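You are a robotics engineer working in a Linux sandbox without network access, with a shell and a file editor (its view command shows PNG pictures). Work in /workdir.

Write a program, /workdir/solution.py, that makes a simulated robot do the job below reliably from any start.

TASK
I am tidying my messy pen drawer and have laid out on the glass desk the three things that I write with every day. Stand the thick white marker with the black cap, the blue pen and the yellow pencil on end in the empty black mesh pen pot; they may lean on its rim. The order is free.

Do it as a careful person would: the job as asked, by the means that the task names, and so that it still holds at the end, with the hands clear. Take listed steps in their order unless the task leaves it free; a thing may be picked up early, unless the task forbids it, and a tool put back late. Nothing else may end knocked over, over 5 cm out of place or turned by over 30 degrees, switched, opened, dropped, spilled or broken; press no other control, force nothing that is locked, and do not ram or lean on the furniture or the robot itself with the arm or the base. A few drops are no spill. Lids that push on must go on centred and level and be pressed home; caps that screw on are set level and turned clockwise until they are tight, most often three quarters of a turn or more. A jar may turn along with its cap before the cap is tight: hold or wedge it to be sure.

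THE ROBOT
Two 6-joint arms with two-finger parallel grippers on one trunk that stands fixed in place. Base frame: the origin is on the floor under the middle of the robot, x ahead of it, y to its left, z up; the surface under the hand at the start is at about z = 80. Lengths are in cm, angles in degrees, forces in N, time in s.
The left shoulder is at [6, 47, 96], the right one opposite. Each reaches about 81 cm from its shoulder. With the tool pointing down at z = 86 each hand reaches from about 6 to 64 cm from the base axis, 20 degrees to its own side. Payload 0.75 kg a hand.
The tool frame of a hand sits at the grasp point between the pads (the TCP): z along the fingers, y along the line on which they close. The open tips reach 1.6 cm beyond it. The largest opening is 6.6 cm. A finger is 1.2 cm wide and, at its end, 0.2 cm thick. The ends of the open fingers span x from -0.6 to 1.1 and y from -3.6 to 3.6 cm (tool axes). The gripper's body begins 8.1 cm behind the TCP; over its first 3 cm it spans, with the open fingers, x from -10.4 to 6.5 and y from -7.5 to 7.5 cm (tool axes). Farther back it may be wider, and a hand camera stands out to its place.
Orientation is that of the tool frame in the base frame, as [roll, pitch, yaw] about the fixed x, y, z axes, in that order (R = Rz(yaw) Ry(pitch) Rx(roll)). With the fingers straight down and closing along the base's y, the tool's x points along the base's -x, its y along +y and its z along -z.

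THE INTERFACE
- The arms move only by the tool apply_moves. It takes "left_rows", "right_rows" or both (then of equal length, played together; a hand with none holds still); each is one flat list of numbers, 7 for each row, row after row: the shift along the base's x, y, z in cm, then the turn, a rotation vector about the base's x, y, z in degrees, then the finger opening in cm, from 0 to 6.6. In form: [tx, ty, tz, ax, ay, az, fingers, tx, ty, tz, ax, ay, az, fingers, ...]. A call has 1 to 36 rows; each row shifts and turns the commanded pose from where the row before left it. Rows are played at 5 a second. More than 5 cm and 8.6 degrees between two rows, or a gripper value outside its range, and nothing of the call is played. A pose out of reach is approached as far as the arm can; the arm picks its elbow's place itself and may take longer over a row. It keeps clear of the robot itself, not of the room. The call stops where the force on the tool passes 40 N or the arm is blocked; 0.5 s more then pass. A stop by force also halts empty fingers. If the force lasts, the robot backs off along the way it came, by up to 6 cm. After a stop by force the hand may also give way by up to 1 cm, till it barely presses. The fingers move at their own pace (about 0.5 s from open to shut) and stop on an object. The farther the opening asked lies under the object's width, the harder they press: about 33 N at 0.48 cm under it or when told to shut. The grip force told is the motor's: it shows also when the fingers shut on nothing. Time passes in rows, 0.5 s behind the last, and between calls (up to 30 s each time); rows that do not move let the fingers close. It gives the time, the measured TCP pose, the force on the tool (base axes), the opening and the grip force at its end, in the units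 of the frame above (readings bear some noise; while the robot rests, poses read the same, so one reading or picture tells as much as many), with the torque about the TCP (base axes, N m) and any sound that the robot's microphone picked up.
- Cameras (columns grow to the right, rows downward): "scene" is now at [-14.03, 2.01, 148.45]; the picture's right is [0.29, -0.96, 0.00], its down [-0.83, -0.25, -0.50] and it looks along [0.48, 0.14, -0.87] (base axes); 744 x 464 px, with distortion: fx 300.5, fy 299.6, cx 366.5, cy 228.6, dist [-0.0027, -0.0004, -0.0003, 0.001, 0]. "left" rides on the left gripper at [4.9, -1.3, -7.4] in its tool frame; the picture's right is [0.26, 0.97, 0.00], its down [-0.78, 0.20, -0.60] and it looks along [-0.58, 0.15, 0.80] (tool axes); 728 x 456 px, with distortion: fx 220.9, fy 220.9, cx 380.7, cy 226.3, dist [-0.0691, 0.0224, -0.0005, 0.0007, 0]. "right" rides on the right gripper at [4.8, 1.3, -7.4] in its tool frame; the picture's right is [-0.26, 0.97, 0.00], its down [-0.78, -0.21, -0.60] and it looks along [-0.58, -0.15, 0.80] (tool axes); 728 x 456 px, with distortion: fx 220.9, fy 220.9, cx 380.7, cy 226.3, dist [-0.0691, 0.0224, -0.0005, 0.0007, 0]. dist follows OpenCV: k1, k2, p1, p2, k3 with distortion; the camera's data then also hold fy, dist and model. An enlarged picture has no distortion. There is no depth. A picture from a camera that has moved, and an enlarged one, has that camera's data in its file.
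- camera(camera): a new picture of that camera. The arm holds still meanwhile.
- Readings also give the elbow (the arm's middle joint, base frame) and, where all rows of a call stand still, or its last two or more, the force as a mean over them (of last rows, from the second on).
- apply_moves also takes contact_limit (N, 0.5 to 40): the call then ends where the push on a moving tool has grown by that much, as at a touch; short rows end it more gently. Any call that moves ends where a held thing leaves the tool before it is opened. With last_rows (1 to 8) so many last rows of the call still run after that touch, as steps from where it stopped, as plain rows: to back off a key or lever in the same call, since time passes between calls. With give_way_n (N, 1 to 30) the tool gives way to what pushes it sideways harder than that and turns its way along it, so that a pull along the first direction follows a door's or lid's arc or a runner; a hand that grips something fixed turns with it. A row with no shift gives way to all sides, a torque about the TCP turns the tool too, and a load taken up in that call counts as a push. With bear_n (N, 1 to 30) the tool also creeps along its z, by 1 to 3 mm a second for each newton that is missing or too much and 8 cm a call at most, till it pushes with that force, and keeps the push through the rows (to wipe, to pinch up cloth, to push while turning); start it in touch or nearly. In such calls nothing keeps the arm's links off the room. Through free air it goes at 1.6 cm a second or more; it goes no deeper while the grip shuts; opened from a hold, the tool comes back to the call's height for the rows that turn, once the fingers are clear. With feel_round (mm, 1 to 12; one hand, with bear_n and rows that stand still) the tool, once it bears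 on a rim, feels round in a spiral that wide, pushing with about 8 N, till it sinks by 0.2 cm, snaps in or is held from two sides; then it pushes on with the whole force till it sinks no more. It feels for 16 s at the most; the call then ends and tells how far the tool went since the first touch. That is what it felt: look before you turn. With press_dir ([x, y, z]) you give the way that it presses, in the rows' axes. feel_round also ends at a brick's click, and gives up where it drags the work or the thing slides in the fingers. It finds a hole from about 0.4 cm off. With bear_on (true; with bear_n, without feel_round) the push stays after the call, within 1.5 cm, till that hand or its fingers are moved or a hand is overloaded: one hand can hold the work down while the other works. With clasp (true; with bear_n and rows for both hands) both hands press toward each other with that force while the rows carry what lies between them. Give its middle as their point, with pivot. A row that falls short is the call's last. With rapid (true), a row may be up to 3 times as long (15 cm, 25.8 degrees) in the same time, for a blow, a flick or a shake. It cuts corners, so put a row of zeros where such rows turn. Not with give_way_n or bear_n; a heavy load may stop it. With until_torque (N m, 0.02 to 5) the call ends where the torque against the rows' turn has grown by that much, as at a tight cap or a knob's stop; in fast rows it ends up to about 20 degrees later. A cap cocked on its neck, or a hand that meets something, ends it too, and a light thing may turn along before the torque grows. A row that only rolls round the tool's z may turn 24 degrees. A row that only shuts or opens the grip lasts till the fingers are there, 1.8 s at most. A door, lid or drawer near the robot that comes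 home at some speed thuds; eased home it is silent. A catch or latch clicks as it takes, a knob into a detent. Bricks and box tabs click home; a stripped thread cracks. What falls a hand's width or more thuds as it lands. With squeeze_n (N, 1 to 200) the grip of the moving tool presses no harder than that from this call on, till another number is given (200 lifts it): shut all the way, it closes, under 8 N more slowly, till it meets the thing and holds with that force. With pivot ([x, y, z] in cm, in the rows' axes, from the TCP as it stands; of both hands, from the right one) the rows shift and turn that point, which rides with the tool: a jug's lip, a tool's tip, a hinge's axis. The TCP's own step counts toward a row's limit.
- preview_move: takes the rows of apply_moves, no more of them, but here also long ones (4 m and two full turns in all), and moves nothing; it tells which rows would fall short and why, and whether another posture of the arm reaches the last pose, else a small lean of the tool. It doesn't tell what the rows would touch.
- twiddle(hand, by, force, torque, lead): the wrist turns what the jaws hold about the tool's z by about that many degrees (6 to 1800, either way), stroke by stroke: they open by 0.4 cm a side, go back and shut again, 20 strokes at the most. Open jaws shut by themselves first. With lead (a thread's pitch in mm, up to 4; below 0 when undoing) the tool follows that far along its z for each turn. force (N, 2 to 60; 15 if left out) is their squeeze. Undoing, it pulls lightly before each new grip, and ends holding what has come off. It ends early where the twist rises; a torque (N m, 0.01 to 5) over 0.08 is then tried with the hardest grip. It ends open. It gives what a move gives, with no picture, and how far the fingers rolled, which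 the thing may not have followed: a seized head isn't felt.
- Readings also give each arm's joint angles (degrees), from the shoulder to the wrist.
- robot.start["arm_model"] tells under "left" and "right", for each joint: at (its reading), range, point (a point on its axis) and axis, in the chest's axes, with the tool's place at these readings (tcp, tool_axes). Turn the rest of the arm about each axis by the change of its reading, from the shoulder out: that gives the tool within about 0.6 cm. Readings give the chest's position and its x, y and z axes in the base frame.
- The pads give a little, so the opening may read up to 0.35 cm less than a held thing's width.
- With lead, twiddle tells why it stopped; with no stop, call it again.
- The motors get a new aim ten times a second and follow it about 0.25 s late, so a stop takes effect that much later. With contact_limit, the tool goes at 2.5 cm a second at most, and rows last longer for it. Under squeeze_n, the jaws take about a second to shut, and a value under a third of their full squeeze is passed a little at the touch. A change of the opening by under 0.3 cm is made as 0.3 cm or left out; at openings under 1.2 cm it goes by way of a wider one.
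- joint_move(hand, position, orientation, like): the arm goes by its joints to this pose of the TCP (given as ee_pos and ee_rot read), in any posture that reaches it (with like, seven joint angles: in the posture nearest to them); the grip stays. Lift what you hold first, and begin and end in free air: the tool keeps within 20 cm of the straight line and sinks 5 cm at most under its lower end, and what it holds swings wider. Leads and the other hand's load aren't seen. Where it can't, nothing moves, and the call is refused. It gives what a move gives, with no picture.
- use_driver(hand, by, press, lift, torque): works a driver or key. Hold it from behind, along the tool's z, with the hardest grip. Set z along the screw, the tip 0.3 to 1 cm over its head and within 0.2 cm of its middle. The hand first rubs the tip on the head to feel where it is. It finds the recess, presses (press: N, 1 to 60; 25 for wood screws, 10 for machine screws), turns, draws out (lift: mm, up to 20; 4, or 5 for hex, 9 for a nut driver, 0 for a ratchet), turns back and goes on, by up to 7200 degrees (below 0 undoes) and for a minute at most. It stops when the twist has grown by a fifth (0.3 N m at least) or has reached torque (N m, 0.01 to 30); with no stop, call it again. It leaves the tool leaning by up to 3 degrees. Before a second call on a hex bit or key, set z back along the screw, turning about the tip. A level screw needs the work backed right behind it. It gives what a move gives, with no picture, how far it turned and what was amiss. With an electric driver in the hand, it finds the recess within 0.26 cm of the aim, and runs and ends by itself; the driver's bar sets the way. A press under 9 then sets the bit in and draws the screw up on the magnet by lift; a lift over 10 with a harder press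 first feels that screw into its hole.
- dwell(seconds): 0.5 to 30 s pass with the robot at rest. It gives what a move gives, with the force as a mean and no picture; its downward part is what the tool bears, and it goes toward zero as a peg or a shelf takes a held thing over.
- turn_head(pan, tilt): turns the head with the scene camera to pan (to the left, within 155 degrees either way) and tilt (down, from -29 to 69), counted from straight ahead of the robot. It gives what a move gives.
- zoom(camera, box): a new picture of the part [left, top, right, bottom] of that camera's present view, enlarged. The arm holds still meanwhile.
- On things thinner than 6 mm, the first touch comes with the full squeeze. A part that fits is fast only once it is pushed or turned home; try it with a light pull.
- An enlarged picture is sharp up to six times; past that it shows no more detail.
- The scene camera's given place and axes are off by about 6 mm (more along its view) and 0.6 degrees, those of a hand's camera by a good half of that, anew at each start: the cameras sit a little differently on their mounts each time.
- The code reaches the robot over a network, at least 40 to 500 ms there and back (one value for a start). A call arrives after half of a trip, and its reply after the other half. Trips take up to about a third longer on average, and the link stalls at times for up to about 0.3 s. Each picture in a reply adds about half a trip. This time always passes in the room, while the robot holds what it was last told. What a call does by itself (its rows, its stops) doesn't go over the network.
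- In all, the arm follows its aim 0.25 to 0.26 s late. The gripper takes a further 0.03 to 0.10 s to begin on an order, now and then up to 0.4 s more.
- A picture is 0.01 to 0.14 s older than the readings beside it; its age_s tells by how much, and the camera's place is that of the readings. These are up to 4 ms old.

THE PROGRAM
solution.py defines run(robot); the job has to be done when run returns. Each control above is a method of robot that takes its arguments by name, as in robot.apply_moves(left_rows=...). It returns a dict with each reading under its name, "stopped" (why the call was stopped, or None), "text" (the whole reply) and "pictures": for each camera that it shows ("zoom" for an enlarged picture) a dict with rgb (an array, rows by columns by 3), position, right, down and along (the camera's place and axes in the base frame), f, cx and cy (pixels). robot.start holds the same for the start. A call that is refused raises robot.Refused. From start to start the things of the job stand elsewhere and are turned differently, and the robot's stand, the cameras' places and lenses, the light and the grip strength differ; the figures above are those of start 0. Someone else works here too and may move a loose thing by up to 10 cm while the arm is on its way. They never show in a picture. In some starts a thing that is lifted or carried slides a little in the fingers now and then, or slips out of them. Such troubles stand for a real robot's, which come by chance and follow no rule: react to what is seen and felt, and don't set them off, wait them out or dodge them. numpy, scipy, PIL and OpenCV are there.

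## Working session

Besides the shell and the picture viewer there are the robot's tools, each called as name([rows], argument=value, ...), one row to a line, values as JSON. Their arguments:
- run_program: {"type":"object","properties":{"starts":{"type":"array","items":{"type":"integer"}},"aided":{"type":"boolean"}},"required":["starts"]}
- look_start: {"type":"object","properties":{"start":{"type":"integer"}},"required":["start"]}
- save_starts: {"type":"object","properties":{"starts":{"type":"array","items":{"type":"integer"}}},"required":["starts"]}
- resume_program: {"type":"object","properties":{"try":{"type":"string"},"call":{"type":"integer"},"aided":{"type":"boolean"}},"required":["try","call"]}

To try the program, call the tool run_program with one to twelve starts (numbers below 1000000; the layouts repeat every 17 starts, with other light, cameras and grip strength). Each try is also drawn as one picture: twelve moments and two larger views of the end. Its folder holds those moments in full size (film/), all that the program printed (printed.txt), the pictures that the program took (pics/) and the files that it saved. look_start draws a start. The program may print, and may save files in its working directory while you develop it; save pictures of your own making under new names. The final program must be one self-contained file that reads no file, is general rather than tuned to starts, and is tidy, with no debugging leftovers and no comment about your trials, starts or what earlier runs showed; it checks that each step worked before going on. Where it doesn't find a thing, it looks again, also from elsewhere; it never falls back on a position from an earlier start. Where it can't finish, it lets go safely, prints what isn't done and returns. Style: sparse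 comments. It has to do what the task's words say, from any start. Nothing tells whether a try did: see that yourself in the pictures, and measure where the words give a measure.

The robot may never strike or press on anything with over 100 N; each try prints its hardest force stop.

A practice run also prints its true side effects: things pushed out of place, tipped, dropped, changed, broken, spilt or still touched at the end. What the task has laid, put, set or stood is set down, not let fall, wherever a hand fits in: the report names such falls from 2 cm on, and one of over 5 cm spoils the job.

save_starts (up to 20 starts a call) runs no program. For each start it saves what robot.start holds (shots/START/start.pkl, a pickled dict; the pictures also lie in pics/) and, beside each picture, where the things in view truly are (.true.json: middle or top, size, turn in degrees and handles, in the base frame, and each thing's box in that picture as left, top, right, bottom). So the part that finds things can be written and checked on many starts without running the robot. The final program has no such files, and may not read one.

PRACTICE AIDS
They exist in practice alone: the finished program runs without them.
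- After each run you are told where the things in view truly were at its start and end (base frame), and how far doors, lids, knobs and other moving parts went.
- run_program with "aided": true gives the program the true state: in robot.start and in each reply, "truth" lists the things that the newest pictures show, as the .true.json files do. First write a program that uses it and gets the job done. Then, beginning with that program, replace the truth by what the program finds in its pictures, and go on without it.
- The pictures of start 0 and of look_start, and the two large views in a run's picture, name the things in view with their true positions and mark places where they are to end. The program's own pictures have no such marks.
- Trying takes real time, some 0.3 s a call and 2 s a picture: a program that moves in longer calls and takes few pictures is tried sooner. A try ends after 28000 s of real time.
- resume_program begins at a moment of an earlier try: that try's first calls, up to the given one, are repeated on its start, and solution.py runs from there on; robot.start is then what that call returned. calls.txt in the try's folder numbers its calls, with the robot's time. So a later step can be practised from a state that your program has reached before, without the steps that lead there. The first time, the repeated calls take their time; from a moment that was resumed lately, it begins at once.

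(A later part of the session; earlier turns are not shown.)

```bash
cd /workdir && cat src/e_job.py src/z_dev.py; cat summ.py lg.sh show.py
```

```text
# ---------------------------------------------------------------- the job

POT_SEEN, POT_GLIMPSED = 0.45, 0.3
LYING_SEEN, LYING_GLIMPSED, NEAR_SEEN = 0.55, 0.35, 0.42
HELD_SEEN, STANDING_SEEN, STANDING_GLIMPSED = 0.35, 0.36, 0.25
ATTEMPTS = 9


def zoom_box(view, point, width):
    """A box of that many pixels across round the point, kept inside the view."""
    rows, columns = view.planes.shape[:2]
    size = np.array([width, width * rows / columns])
    corner = np.clip(view.pixels(point) - size / 2, 0, [columns, rows] - size)
    return [float(v) for v in (*corner, *(corner + size))]


class Job:
    def __init__(self, robot):
        self.robot = robot
        self.arms = [Arm(robot, "left"), Arm(robot, "right")]
        self.scene = self.background = self.side_view = self.watch_box = None
        self.pot = self.taken_from = None
        self.lying, self.standing = {}, {}
        self.brought = set()
        self.setbacks = dict.fromkeys(PENS, 0)
        self.failed_grasps = {pen: [] for pen in PENS}
        self.false_leads = {pen: [] for pen in PENS}

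    # ---- getting about

    def other(self, arm):
        return self.arms[arm is self.arms[0]]

    def travel(self, arm, position, rotation):
        pot = DESK_MIDDLE if self.pot is None else self.pot
        arm.travel(position, rotation, pot, self.standing)

    def park(self, arm):
        position = np.array([28.0, 0.8 * arm.shoulder[1], DESK_Z + 26])
        rotation = leaning_tool(0, 0)
        if norm(arm.position - position) > 4 or angle_between(arm.rotation, rotation) > 10:
            self.travel(arm, position, rotation)

    def back_out(self, arm):
        """Raises a hand, and the pen in it, clear of the desk and the pot."""
        direction = UP
        if arm.pen is not None:
            ends = arm.held_ends()
            along = unit(ends[ends[:, 2].argmax()] - ends[ends[:, 2].argmin()])
            direction = along if along[2] > 0.8 else UP
        rise = entry_height(self.standing) - arm.points()[:, 2].min()
        if rise > 0:
            goal = arm.position + direction * (rise + SLACK - arm.slack) / direction[2]
            arm.glide(within_reach(arm.shoulder, goal, arm.rotation), speed=1.5)

    # ---- finding things

    def aim_head(self):
        sight = DESK_MIDDLE - self.robot.start["pictures"]["scene"]["position"]
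        self.robot.turn_head(pan=float(bearing(sight)), tilt=float(np.degrees(np.arcsin(-unit(sight)[2]))))
        self.scene = View(self.robot.camera(camera="scene")["pictures"]["scene"])

    def zoom_scene(self, point, width):
        """An enlarged scene view, that many cm across at the point."""
        pixels = width * self.scene.lens[0, 0] / norm(point - self.scene.position)
        reply = self.robot.zoom(camera="scene", box=zoom_box(self.scene, point, pixels))
        return View(reply["pictures"]["zoom"])

    def views_from_hands(self):
        """Yields views of the desk from the hands' cameras, with the middle of what each shows."""
        for arm, (x, y) in itertools.product(self.arms, ((32, 22), (30, 4), (46, 10))):
            spot = np.array([x, y * np.sign(arm.shoulder[1]), DESK_Z + 22])
            rotation = leaning_tool(bearing(spot - arm.shoulder), 22)
            self.park(self.other(arm))
            arm.opening = WIDE_OPEN
            self.travel(arm, within_reach(arm.shoulder, spot, rotation), rotation)
            view = arm.look()
            yield view, view.position + rotation[:, 2] * (DESK_Z - view.position[2]) / rotation[2, 2]

    def put_pot(self, foot):
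        if self.pot is not None:
            self.standing = {pen: ends + foot - self.pot for pen, ends in self.standing.items()}
        self.pot = foot

    def locate_pot(self, view):
        foot, score = find_pot(view, DESK_MIDDLE, 32)
        if score < POT_SEEN:
            foot, score = find_pot(self.zoom_scene(foot + 5 * UP, 45), foot, 12)
        if score < POT_SEEN:
            for hand_view, middle in self.views_from_hands():
                foot, score = find_pot(hand_view, middle, 25)
                if score > POT_SEEN:
                    break
            else:
                raise Trouble("the pen pot is not to be seen")
        self.put_pot(foot)

    def track_pot(self, view):
        """Updates the pot's place from a scene view; tells how far it has moved, or None if it is hidden."""
        foot, score = find_pot(view, self.pot, 12)
        if norm(foot - self.pot) > 1.5 and score < POT_SEEN:
            foot, score = find_pot(view, self.pot, 1.0)
        if score < POT_GLIMPSED:
            return None
        moved = norm(foot - self.pot)
        self.put_pot(foot)
        return moved

    def spot(self, view, pen, centre, reach, give):
        """The likeliest place of the pen on the desk, as (ends, score); places that proved wrong count less."""
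        places = [(ends, score - 0.2 * sum(norm(ends - lead).max() < 3 for lead in self.false_leads[pen]))
                  for ends, score in find_lying(view, pen, centre, reach, give)
                  if segment_distance(self.pot, ends) > POT_RADIUS - 0.8]
        return max(places, key=lambda place: place[1], default=(None, 0))

    def survey(self):
        """Finds the pot and the pens on the desk; returns each one's likeliest place, also a doubtful one."""
        for arm in self.arms:
            self.park(arm)
        view = self.zoom_scene(DESK_MIDDLE, 95)
        if self.background is None:
            self.background = copy.deepcopy(view)
        self.locate_pot(view)
        ring = self.pot + POT_RADIUS * heading(np.arange(0, 360, 15))
        view.hide(np.vstack([ring, ring + POT_HEIGHT * UP]))
        places = {pen: self.spot(view, pen, DESK_MIDDLE, 38, 0.5) for pen in PENS if pen not in self.standing}
        self.lying = {pen: ends for pen, (ends, score) in places.items() if score > LYING_SEEN}
        return places

    def locate(self, pen):
        """Finds the pen, on the desk or in the pot, looking from more places if need be."""
        guess, guess_score = self.survey()[pen]
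        if pen in self.lying:
            return
        in_pot, in_score = None, 0
        if pen in self.brought:
            self.watch_pot(self.arms[0])
            in_pot, in_score = fit_standing(self.see_pot(self.arms[0]), pen, self.pot)
        if in_score < STANDING_SEEN:
            for view, middle in self.views_from_hands():
                ends, score = self.spot(view, pen, middle, 24, 2.0)
                if score > LYING_SEEN:
                    self.lying[pen] = ends
                    return
        if in_score > STANDING_GLIMPSED and in_score > guess_score - 0.15:
            self.standing[pen] = in_pot
        elif guess_score > LYING_GLIMPSED:
            self.lying[pen] = guess
        else:
            self.setbacks[pen] += 2
            raise Trouble(f"the {pen.name} is not to be seen")

    def watch_pot(self, watcher):
        """Brings a free hand to where its camera sees the pot from the side, and aligns that view on the pot."""
        watcher.opening = WIDE_OPEN
        for _ in range(2):
            self.travel(watcher, *plan_watch(watcher.shoulder, self.pot, self.scene.position,
                                             self.other(watcher).points()))
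            moved = self.track_pot(self.zoom_scene(self.pot + 14 * UP, 48))
            self.watch_box = zoom_box(watcher.look(), self.pot + 13 * UP, 430)
            self.side_view, score = align_on_pot(watcher.look(self.watch_box), self.pot)
            if moved is not None and moved < 2 and score > POT_GLIMPSED:
                return
        raise Trouble("the pen pot cannot be seen from two sides")

    def see_pot(self, watcher):
        """New views of the pot from the scene camera and from the watching hand."""
        scene = self.zoom_scene(self.pot + 14 * UP, 48)
        if self.track_pot(scene) is None:
            raise Trouble("the pen pot is out of sight")
        scene.discount(self.background)
        side = watcher.look(self.watch_box)
        side.position, side.axes = self.side_view.position, self.side_view.axes
        return [scene, side]

    def inspect_pot(self, watcher):
        """Checks on the pens that were stood in the pot, and notes how they lean now."""
        views = self.see_pot(watcher)
        for pen, known in list(self.standing.items()):
            self.standing[pen], score = fit_standing(views, pen, self.pot, [known[:, 2].argmax()])
            if score < STANDING_GLIMPSED:
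                del self.standing[pen]

    # ---- taking a pen

    def sight_pen(self, arm, pen, ends, reach, on_desk=False):
        """The pen's place as the hand's own camera shows it."""
        view = arm.look()
        if on_desk:
            view = view.moved(np.eye(3), (DESK_Z + tip_depth(arm.rotation, arm.width) - arm.position[2]) * UP)
        seen, score = fit_lying(view, pen, ends, reach, 2.0)
        if score < NEAR_SEEN or fit_lying(view, pen, seen[::-1], 4.0, 2.0)[1] > score + 0.15:
            self.false_leads[pen].append(self.lying[pen])
            raise Trouble(f"the {pen.name} is not where it was seen")
        return seen

    def check_unmoved(self, pen):
        view = self.zoom_scene(DESK_MIDDLE, 95)
        if (self.track_pot(view) or 0) > 2:
            raise Trouble("the pen pot has been moved")
        ends, score = fit_lying(view, pen, self.lying[pen], 4.0, 0.5)
        if score > LYING_SEEN and not self.setbacks[pen] and segment_distance(ends, self.lying[pen]).max() > 2:
            raise Trouble(f"the {pen.name} has been moved")

    def approach(self, arm, pen, grasp):
        """Brings the open fingers down round the pen, guided by the hand's camera."""
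        arm.opening = pick_opening(pen, grasp)
        self.travel(arm, *tool_pose(arm.shoulder, arm.raised(grasp_pose(pen, self.lying[pen], grasp), DESK_Z + 11)))
        ends = first_seen = self.sight_pen(arm, pen, self.lying[pen], 4.0)
        self.check_unmoved(pen)
        for _ in range(4):
            if norm(ends - first_seen)[grasp.top] > 4:
                raise Trouble(f"the {pen.name} has been moved")
            position, rotation = grasp_pose(pen, ends, grasp)
            arm.glide(position + 3.2 * UP, rotation)
            arm.settle(position + 3.2 * UP, rotation, 0.3, 2)
            ends = self.sight_pen(arm, pen, ends, 2.4)
            position, rotation = grasp_pose(pen, ends, grasp)
            if norm((position - arm.position)[:2]) > 1.5:
                continue
            low = np.r_[position[:2], DESK_Z + tip_depth(rotation, arm.opening) + 1.1]
            arm.glide(low, rotation, 1.0)
            arm.settle(low, rotation, 0.3, 2)
            if self.straddle(arm, pen, grasp, ends):
                return
            arm.glide(arm.position + (SLACK + 4) * UP)
        self.failed_grasps[pen].append((arm, grasp.top))
        raise Trouble(f"the fingers did not get round the {pen.name}")

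    def straddle(self, arm, pen, grasp, ends):
        """Sets the fingertips on the desk and checks that the pen lies between them where it is to be gripped."""
        for _ in range(3):
            position, rotation = grasp_pose(pen, ends, grasp)
            floor = DESK_Z + tip_depth(rotation, arm.opening)
            if not arm.touch_down(-UP, arm.position[2] - floor + 2.2, position) or arm.position[2] > floor + 1.6:
                return False
            arm.ease_off()
            ends = self.sight_pen(arm, pen, ends, 1.6, on_desk=True)
            miss = (grasp_pose(pen, ends, grasp)[0] - arm.position) * [1, 1, 0]
            along = unit(ends[1] - ends[0])
            if abs(miss @ along) < 0.6 and norm(np.cross(miss, along)) < arm.opening / 2 - pen.radius - 0.5:
                return True
            if norm(miss) > 2.5:
                return False
            arm.hop(miss)
        return False

    def pick(self, pen):
        """Takes the pen by one end; returns the arm and the number of that end."""
        plan = plan_grasp(self.arms, pen, self.lying[pen], self.pot, self.standing, self.lying,
                          self.scene.position, self.failed_grasps[pen])
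        if plan is None:
            self.setbacks[pen] += 2
            self.false_leads[pen].append(self.lying[pen])
            raise Trouble(f"no hand can take the {pen.name} where it lies")
        arm, grasp = plan
        self.park(self.other(arm))
        self.approach(arm, pen, grasp)
        if grasp.roll:
            # The lower finger rises as it closes, so the hand has to follow it down.
            arm.set_fingers(2 * pen.radius + 0.7)
            arm.touch_down(-UP, 1.2, arm.position)
            arm.ease_off()
        arm.set_fingers(0.0)
        if not pen.radius < arm.width < 2 * pen.radius + 0.6:
            self.failed_grasps[pen].append((arm, grasp.top))
            raise Trouble(f"the fingers missed the {pen.name}")
        arm.pen, arm.held = pen, ends_in_hand(pen, grasp)
        self.taken_from = (arm.position, arm.rotation)
        del self.lying[pen]
        arm.glide(arm.position + 6 * UP, speed=1.5)
        return arm, grasp.top

    def lay_back(self, arm):
        """Lays the held pen down where it was taken."""
        position, rotation = self.taken_from
        self.back_out(arm)
        self.park(self.other(arm))
        self.travel(arm, position + 4 * UP, rotation)
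        arm.touch_down(-UP, 6.0, position)
        arm.ease_off()
        arm.let_go()

    # ---- standing it in the pot

    def choose_lane(self, arm, top, near=None):
        lanes = free_lanes(arm.pen, self.pot, self.standing)
        _, lane, rotation = plan_insertion(arm.shoulder, arm.pen, arm.held, top, self.pot, self.standing, lanes,
                                           self.scene.position, near)
        if lane is None:
            raise Trouble(f"there is no way into the pot for the {arm.pen.name} as it is held")
        return lane, rotation

    def measure_held(self, arm, top, reach):
        """The held pen's ends as they are seen against the pot, or None."""
        views = self.see_pot(self.other(arm))
        ends, score = fit_held(views, arm.pen, arm.held_ends(), top, reach)
        return ends if score > HELD_SEEN else None

    def line_up(self, arm, top):
        """Holds the pen over a free lane into the pot, and returns that lane."""
        watcher, height = self.other(arm), entry_height(self.standing)
        self.brought.add(arm.pen)
        for _ in range(3):
            self.track_pot(self.zoom_scene(self.pot + 5 * UP, 48))
            lane, rotation = self.choose_lane(arm, top)
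            self.park(watcher)
            self.travel(arm, *lane_pose(lane, arm.held, top, rotation, height + 1))
            self.watch_pot(watcher)
            ends = self.measure_held(arm, top, 6.0)
            if ends is None:
                continue
            arm.note_held(ends)
            lane, rotation = self.choose_lane(arm, top, arm.rotation)
            if angle_between(rotation, arm.rotation) < 35:
                arm.glide(*lane_pose(lane, arm.held, top, rotation, height))
                return lane
        raise Trouble(f"the {arm.pen.name} could not be lined up with the pot")

    def bring_to(self, arm, top, lane, height):
        """Moves the pen's foot down the lane to that height, and returns the pen's ends as seen there, or None."""
        pose = lane_pose(lane, arm.held, top, arm.rotation, height)
        arm.glide(*pose, speed=1.2)
        arm.settle(*pose)
        return self.measure_held(arm, top, 3.0)

    def enter(self, arm, top, lane):
        """Threads the pen into the pot along the lane; tells whether it is in, and the pot where it was."""
        pot, rim = self.pot, DESK_Z + POT_HEIGHT
        line = np.array([lane.foot, lane.foot + 40 * lane.up])
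        for height in (entry_height(self.standing), rim + 1.4):
            for _ in range(3):
                ends = self.bring_to(arm, top, lane, height)
                if ends is None or norm(self.pot - pot) > 0.8:
                    return False
                arm.note_held(ends)
                off = segment_distance(ends, line)
                if off[1 - top] < 0.6 and off[top] < 1.2:
                    break
            if off[1 - top] > 1.3:
                return False
        ends = self.bring_to(arm, top, lane, rim - 4.5)
        if ends is not None:
            # Seen through the mesh, the pen's place is less sure than before.
            arm.note_held((ends + arm.held_ends()) / 2)
        foot = arm.held_ends()[1 - top]
        return norm(self.pot - pot) < 0.8 and norm((foot - pot)[:2]) < POT_INNER and foot[2] < rim - 3

    def set_down(self, arm, top, lane):
        """Lowers the pen till it stands on the pot's floor; tells whether it got there."""
        pose = lane_pose(lane, arm.held, top, arm.rotation, lane.foot[2] + 1.2)
        arm.glide(*pose, speed=0.8)
        arm.settle(*pose, rounds=2)
        position, rotation = lane_pose(lane, arm.held, top, arm.rotation, lane.foot[2])
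        spare = clearance(posed(hand_round(arm.pen, arm.held, top), position, rotation), self.pot, {})
        arm.touch_down(-lane.up, (arm.position - position) @ lane.up + min(spare, 1.2), position)
        arm.ease_off()
        return arm.held_ends()[1 - top, 2] < lane.foot[2] + 1.6

    def stand(self, arm, top):
        pen = arm.pen
        for _ in range(3):
            lane = self.line_up(arm, top)
            if self.enter(arm, top, lane) and self.set_down(arm, top, lane):
                break
            self.back_out(arm)
        else:
            raise Trouble(f"the {pen.name} does not go into the pot")
        self.standing[pen] = arm.held_ends()
        arm.let_go()
        arm.glide(arm.position + 7 * lane.up, speed=1.2)
        self.park(arm)
        self.inspect_pot(self.other(arm))
        if pen not in self.standing:
            raise Trouble(f"the {pen.name} is not seen in the pot")

    # ---- the whole of it

    def free_hands(self):
        for arm in self.arms:
            if arm.pen is not None:
                self.lay_back(arm)
            elif arm.opening == 0:
                arm.let_go()
        for arm in self.arms:
            self.back_out(arm)
            self.park(arm)

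    def next_pen(self):
        """The pens go in their order, but one that keeps failing waits for the others."""
        waiting = [pen for pen in PENS if pen not in self.standing and self.setbacks[pen] < ATTEMPTS]
        return min(waiting, key=lambda pen: self.setbacks[pen] // 3, default=None)

    def work(self):
        self.aim_head()
        for pen in iter(self.next_pen, None):
            try:
                self.locate(pen)
                if pen in self.lying:
                    self.stand(*self.pick(pen))
            except Trouble as trouble:
                print(f"Setback: {trouble}.")
                self.free_hands()
            self.setbacks[pen] += 1


def run(robot):
    job = Job(robot)
    try:
        job.work()
        job.free_hands()
    except (Trouble, robot.Refused) as trouble:
        print(f"Stopped: {trouble}.")
    left = [pen.name for pen in PENS if pen not in job.standing]
    print("Not done: not in the pot: " + ", ".join(left) + "." if left else "All three stand in the pot.")


# ---- development logging
import pickle, time, sys
np.set_printoptions(precision=2, suppress=True, linewidth=200)
_log = open('log.txt', 'w', buffering=1); _n = [0]; _T = {}; _now = [0.0]; _Tt = {}
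TN = {'marker': 'marker pen', 'blue pen': 'rubber-grip pen', 'pencil': 'pencil'}
def say(*a): print(f'{_now[0]:6.1f}', *a, file=_log)
class _Robot:
    def __init__(s, r): s.r = r; s.start = r.start; s.Refused = r.Refused; s.note(r.start); s.calls = 0
    def note(s, rep):
        _now[0] = rep.get('time_s', _now[0])
        if rep.get('pictures'):
            for t in rep.get('truth') or []:
                if 'centre' in t: _T[t['name']] = t; _Tt[t['name']] = _now[0]
    def __getattr__(s, k):
        def f(**kw):
            rep = getattr(s.r, k)(**kw); s.note(rep); s.calls += 1
            if k == 'apply_moves':
                h = 'left' if 'left_rows' in kw else 'right'
                print(s.calls, _now[0], h, len(kw[h + '_rows']) // 7, np.reshape(kw[h + '_rows'], (-1, 7))[:, :3].sum(0), rep[h + '_ee_pos'], rep[h + '_force'], rep[h + '_grip_width'], rep[h + '_joint angles'], rep['text'].split('head pan')[1].partition('\n')[2], file=open('moves.txt', 'a'))
            return rep
        return f
_vi = View.__init__
def _init(s, picture, blur=0.7): _vi(s, picture, blur); s.pic = picture; s.blur = blur; s.hulls = []
View.__init__ = _init
_vh = View.hide
def _hide(s, pts): _vh(s, pts); s.hulls.append(pts)
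View.hide = _hide
def _pack(x):
    if isinstance(x, View): return dict(VIEW=1, pic={k: (cv2.imencode('.png', v)[1] if k == 'rgb' else v) for k, v in x.pic.items()}, blur=x.blur, hulls=x.hulls, position=x.position, axes=x.axes)
    if isinstance(x, Pen): return x.name
    if isinstance(x, list): return [_pack(v) for v in x]
    return x
def _true(pen):
    t = _T.get(TN[pen.name])
    return 'unknown' if not t else f"true {t['centre']} yaw {t['yaw']} z {t['foot_top_z']} age {_now[0] - _Tt[TN[pen.name]]:.0f}"
_depth = [0]
def _wrap(name, text):
    f = globals()[name]
    def g(*a, **k):
        _depth[0] += 1; t0 = time.process_time()
        try: r = f(*a, **k)
        finally: _depth[0] -= 1
        if not _depth[0]:
            _n[0] += 1; say(f'#{_n[0]} {name}', text(a, r), f'({time.process_time() - t0:.1f}s)')
            if name.startswith(('fi', 'al')): pickle.dump(dict(fn=name, args=[_pack(v) for v in a], result=r if name != 'align_on_pot' else r[1], truth=dict(_T), age={k: _now[0] - v for k, v in _Tt.items()}), open(f'd{_n[0]:03d}_{name}.pkl', 'wb'))
        return r
    globals()[name] = g
def _e(e): return f'{e.mean(0)} yaw {bearing(e[1] - e[0]):.0f} z {e[:, 2]}'
_wrap('find_pot', lambda a, r: f"{r[0][:2]} {r[1]:.2f} true {_T.get('pen pot', {}).get('centre')}")
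_wrap('align_on_pot', lambda a, r: f'{r[1]:.2f} {Rotation.from_matrix(r[0].axes.T @ a[0].axes).as_rotvec(degrees=True)} {r[0].position - a[0].position}')
_wrap('find_lying', lambda a, r: f'{a[1].name} {_e(r[0][0])} {np.array([x[1] for x in r[:4]])} {_true(a[1])}')
_wrap('fit_lying', lambda a, r: f'{a[1].name} {_e(r[0])} {r[1]:.2f} {_true(a[1])}')
_wrap('fit_held', lambda a, r: f'{a[1].name} {_e(r[0])} {r[1]:.2f} shift {(r[0] - a[2]).ravel()} {_true(a[1])}')
_wrap('fit_standing', lambda a, r: f'{a[1].name} {_e(r[0])} {r[1]:.2f} {_true(a[1])}')
_wrap('plan_grasp', lambda a, r: r and f'{r[0].name} {r[1]}')
_wrap('plan_insertion', lambda a, r: f'cost {r[0]:.1f}' + ('' if r[1] is None else f' foot {r[1].foot - a[4]} up {r[1].up} z {r[2][:, 2]}'))
_td = Arm.touch_down
def _touch(s, d, limit, target):
    z = s.position[2]; r = _td(s, d, limit, target); say('touch', s.name, r, f'from {z} to {s.position} limit {limit:.1f} target {target}'); return r
Arm.touch_down = _touch
_sf = Arm.set_fingers
def _set(s, o): _sf(s, o); say('fingers', s.name, round(o, 1), s.width, f'call {s.robot.calls}')
Arm.set_fingers = _set
_ti = Trouble.__init__
_nt = [0]
def _tr(s, m):
    _ti(s, m); say('TROUBLE', m); _nt[0] += 1
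    if _nt[0] > 5: raise SystemExit('too many troubles')
Trouble.__init__ = _tr
_run = run
def run(robot): _run(_Robot(robot))
"""compact summary of runs"""
import sys,glob,re,numpy as np
for run in sorted(sum([glob.glob(f'/workdir/runs/{p}') for p in sys.argv[1:]],[]),key=lambda r:int(r.split('start')[1])):
    L=open(run+'/log.txt').read().split('\n'); out=[];sc={}
    pots=[]
    for l in L:
        if 'plan_grasp' in l:
            m=re.search(r'plan_grasp (\w)\w+ Grasp\(top=(\d), side=(-?\d), tilt=(\d+), roll=(-?\d+), skew=(-?\d+)',l); out.append('%s(%s,%s,%s,%s,%s)'%m.groups() if m else 'NOPLAN')
        elif 'TROUBLE' in l: out.append('!'+l.split()[0]+' '+l.split('TROUBLE the ')[-1][:30])
        elif 'touch' in l and 'False' in l: out.append('notouch')
        elif ' find_pot' in l:
            m=re.search(r'\] ([\d.]+) true \[(.*?)\]',l)
            if m: pots.append(eval(m[2])); sc.setdefault('pot',[]).append(float(m[1]))
        elif ' align_on' in l: sc.setdefault('al',[]).append(float(l.split()[3]))
        elif ' fit_' in l:
            m=re.search(r'fit_(\w+) .*?z \[.*?\] (-?[\d.]+) ',l); sc.setdefault(m[1],[]).append(float(m[2]))
    pots=np.array(pots)
    print(run.split('/')[-1],' '.join(out),'| pot moved %.1f up %.1f |'%(np.linalg.norm(pots-pots[0],axis=1).max(),pots[:,2].max()-84.9),' '.join(f'{k}:{min(v):.2f}({len(v)})' for k,v in sc.items() if k!='lying'))
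#!/bin/bash
grep -v -e find_pot -e align_on "$1/log.txt" | sed -E 's/ \([0-9.]+s\)//; s/ age 0//; s/ z \[80\.[0-9]+ 80\.[0-9]+\]//; s/ z \[80.0, 8[01].[0-9]\]//; s/  +/ /g; s/\[ /[/g' | cut -c1-200
"""show.py COLS dNNN.pkl... : draws vision results"""
import sys,pickle,numpy as np,cv2,importlib.util
spec=importlib.util.spec_from_file_location('F','/workdir/final.py');F=importlib.util.module_from_spec(spec);spec.loader.exec_module(F)
PEN={p.name:p for p in F.PENS}
TN={'marker':'marker pen','blue pen':'rubber-grip pen','pencil':'pencil'}
def unpack(x):
    if isinstance(x,dict) and x.get('VIEW'):
        pic=dict(x['pic']);pic['rgb']=cv2.imdecode(pic['rgb'],1)
        v=F.View(pic,x['blur'])
        for h in x['hulls']: v.hide(h)
        v.position,v.axes=x['position'],x['axes'];v.rgb=pic['rgb']
        if 'dist' in pic: v.rgb=cv2.undistort(v.rgb,v.lens,np.array(pic['dist'],float))
        return v
    if isinstance(x,str) and x in PEN: return PEN[x]
    if isinstance(x,list): return [unpack(v) for v in x]
    return x
def load(f):
    d=pickle.load(open(f,'rb'));d['args']=[unpack(a) for a in d['args']];return d
def mark(im,v,e,col):
    p=v.pixels(np.asarray(e));n=np.array([p[1,1]-p[0,1],p[0,0]-p[1,0]]);n=n/(np.linalg.norm(n)+1e-6)
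    for q,r in zip(p,(7,12)): cv2.line(im,tuple(np.int32(q-n*r)),tuple(np.int32(q+n*r)),col,1)
def draw(d,res=None):
    vs=d['args'][0];vs=vs if isinstance(vs,list) else [vs];out=[];r=d['result'] if res is None else res
    for v in vs:
        im=np.ascontiguousarray(v.rgb[...,::-1])
        if d['fn']=='find_lying':
            for i,(e,s) in enumerate(r[:3]): mark(im,v,e,(0,255,0) if i==0 else (0,0,255))
        elif d['fn'] in('fit_lying','fit_held','fit_standing'): mark(im,v,r[0],(0,255,0))
        elif d['fn']=='find_pot':
            for q in v.pixels(r[0]+4*F.heading(np.arange(0,360,20))+[0,0,9.8]): cv2.circle(im,tuple(np.int32(q)),1,(0,255,0),-1)
        out.append(im)
    return out
def montage(ims,cols,w=None):
    w=w or 1500//cols;ims=[cv2.resize(i,(w,int(w*.625)),interpolation=cv2.INTER_AREA) for i in ims]
    while len(ims)%cols: ims.append(ims[0]*0)
    cv2.imwrite('/tmp/m.png',np.vstack([np.hstack(ims[i:i+cols]) for i in range(0,len(ims),cols)]))
if __name__=='__main__':
    montage(sum([draw(load(f)) for f in sys.argv[2:]],[]),int(sys.argv[1]))
```

```bash
cd /workdir && ls runs/ && python3 show.py 2 runs/012_start1/d061* runs/012_start1/d073* runs/012_start0/d131*
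```

```text
002_start0
003_start0
004_start1
005_start1
006_start0
006_start10
006_start15
006_start3
006_start6
006_start7
007_start0
007_start3
008_start0
008_start3
009_start0
009_start3
010_start0
011_start0
011_start1
011_start2
011_start4
011_start5
011_start6
012_start0
012_start1
012_start2
012_start4
012_start5
012_start6
```

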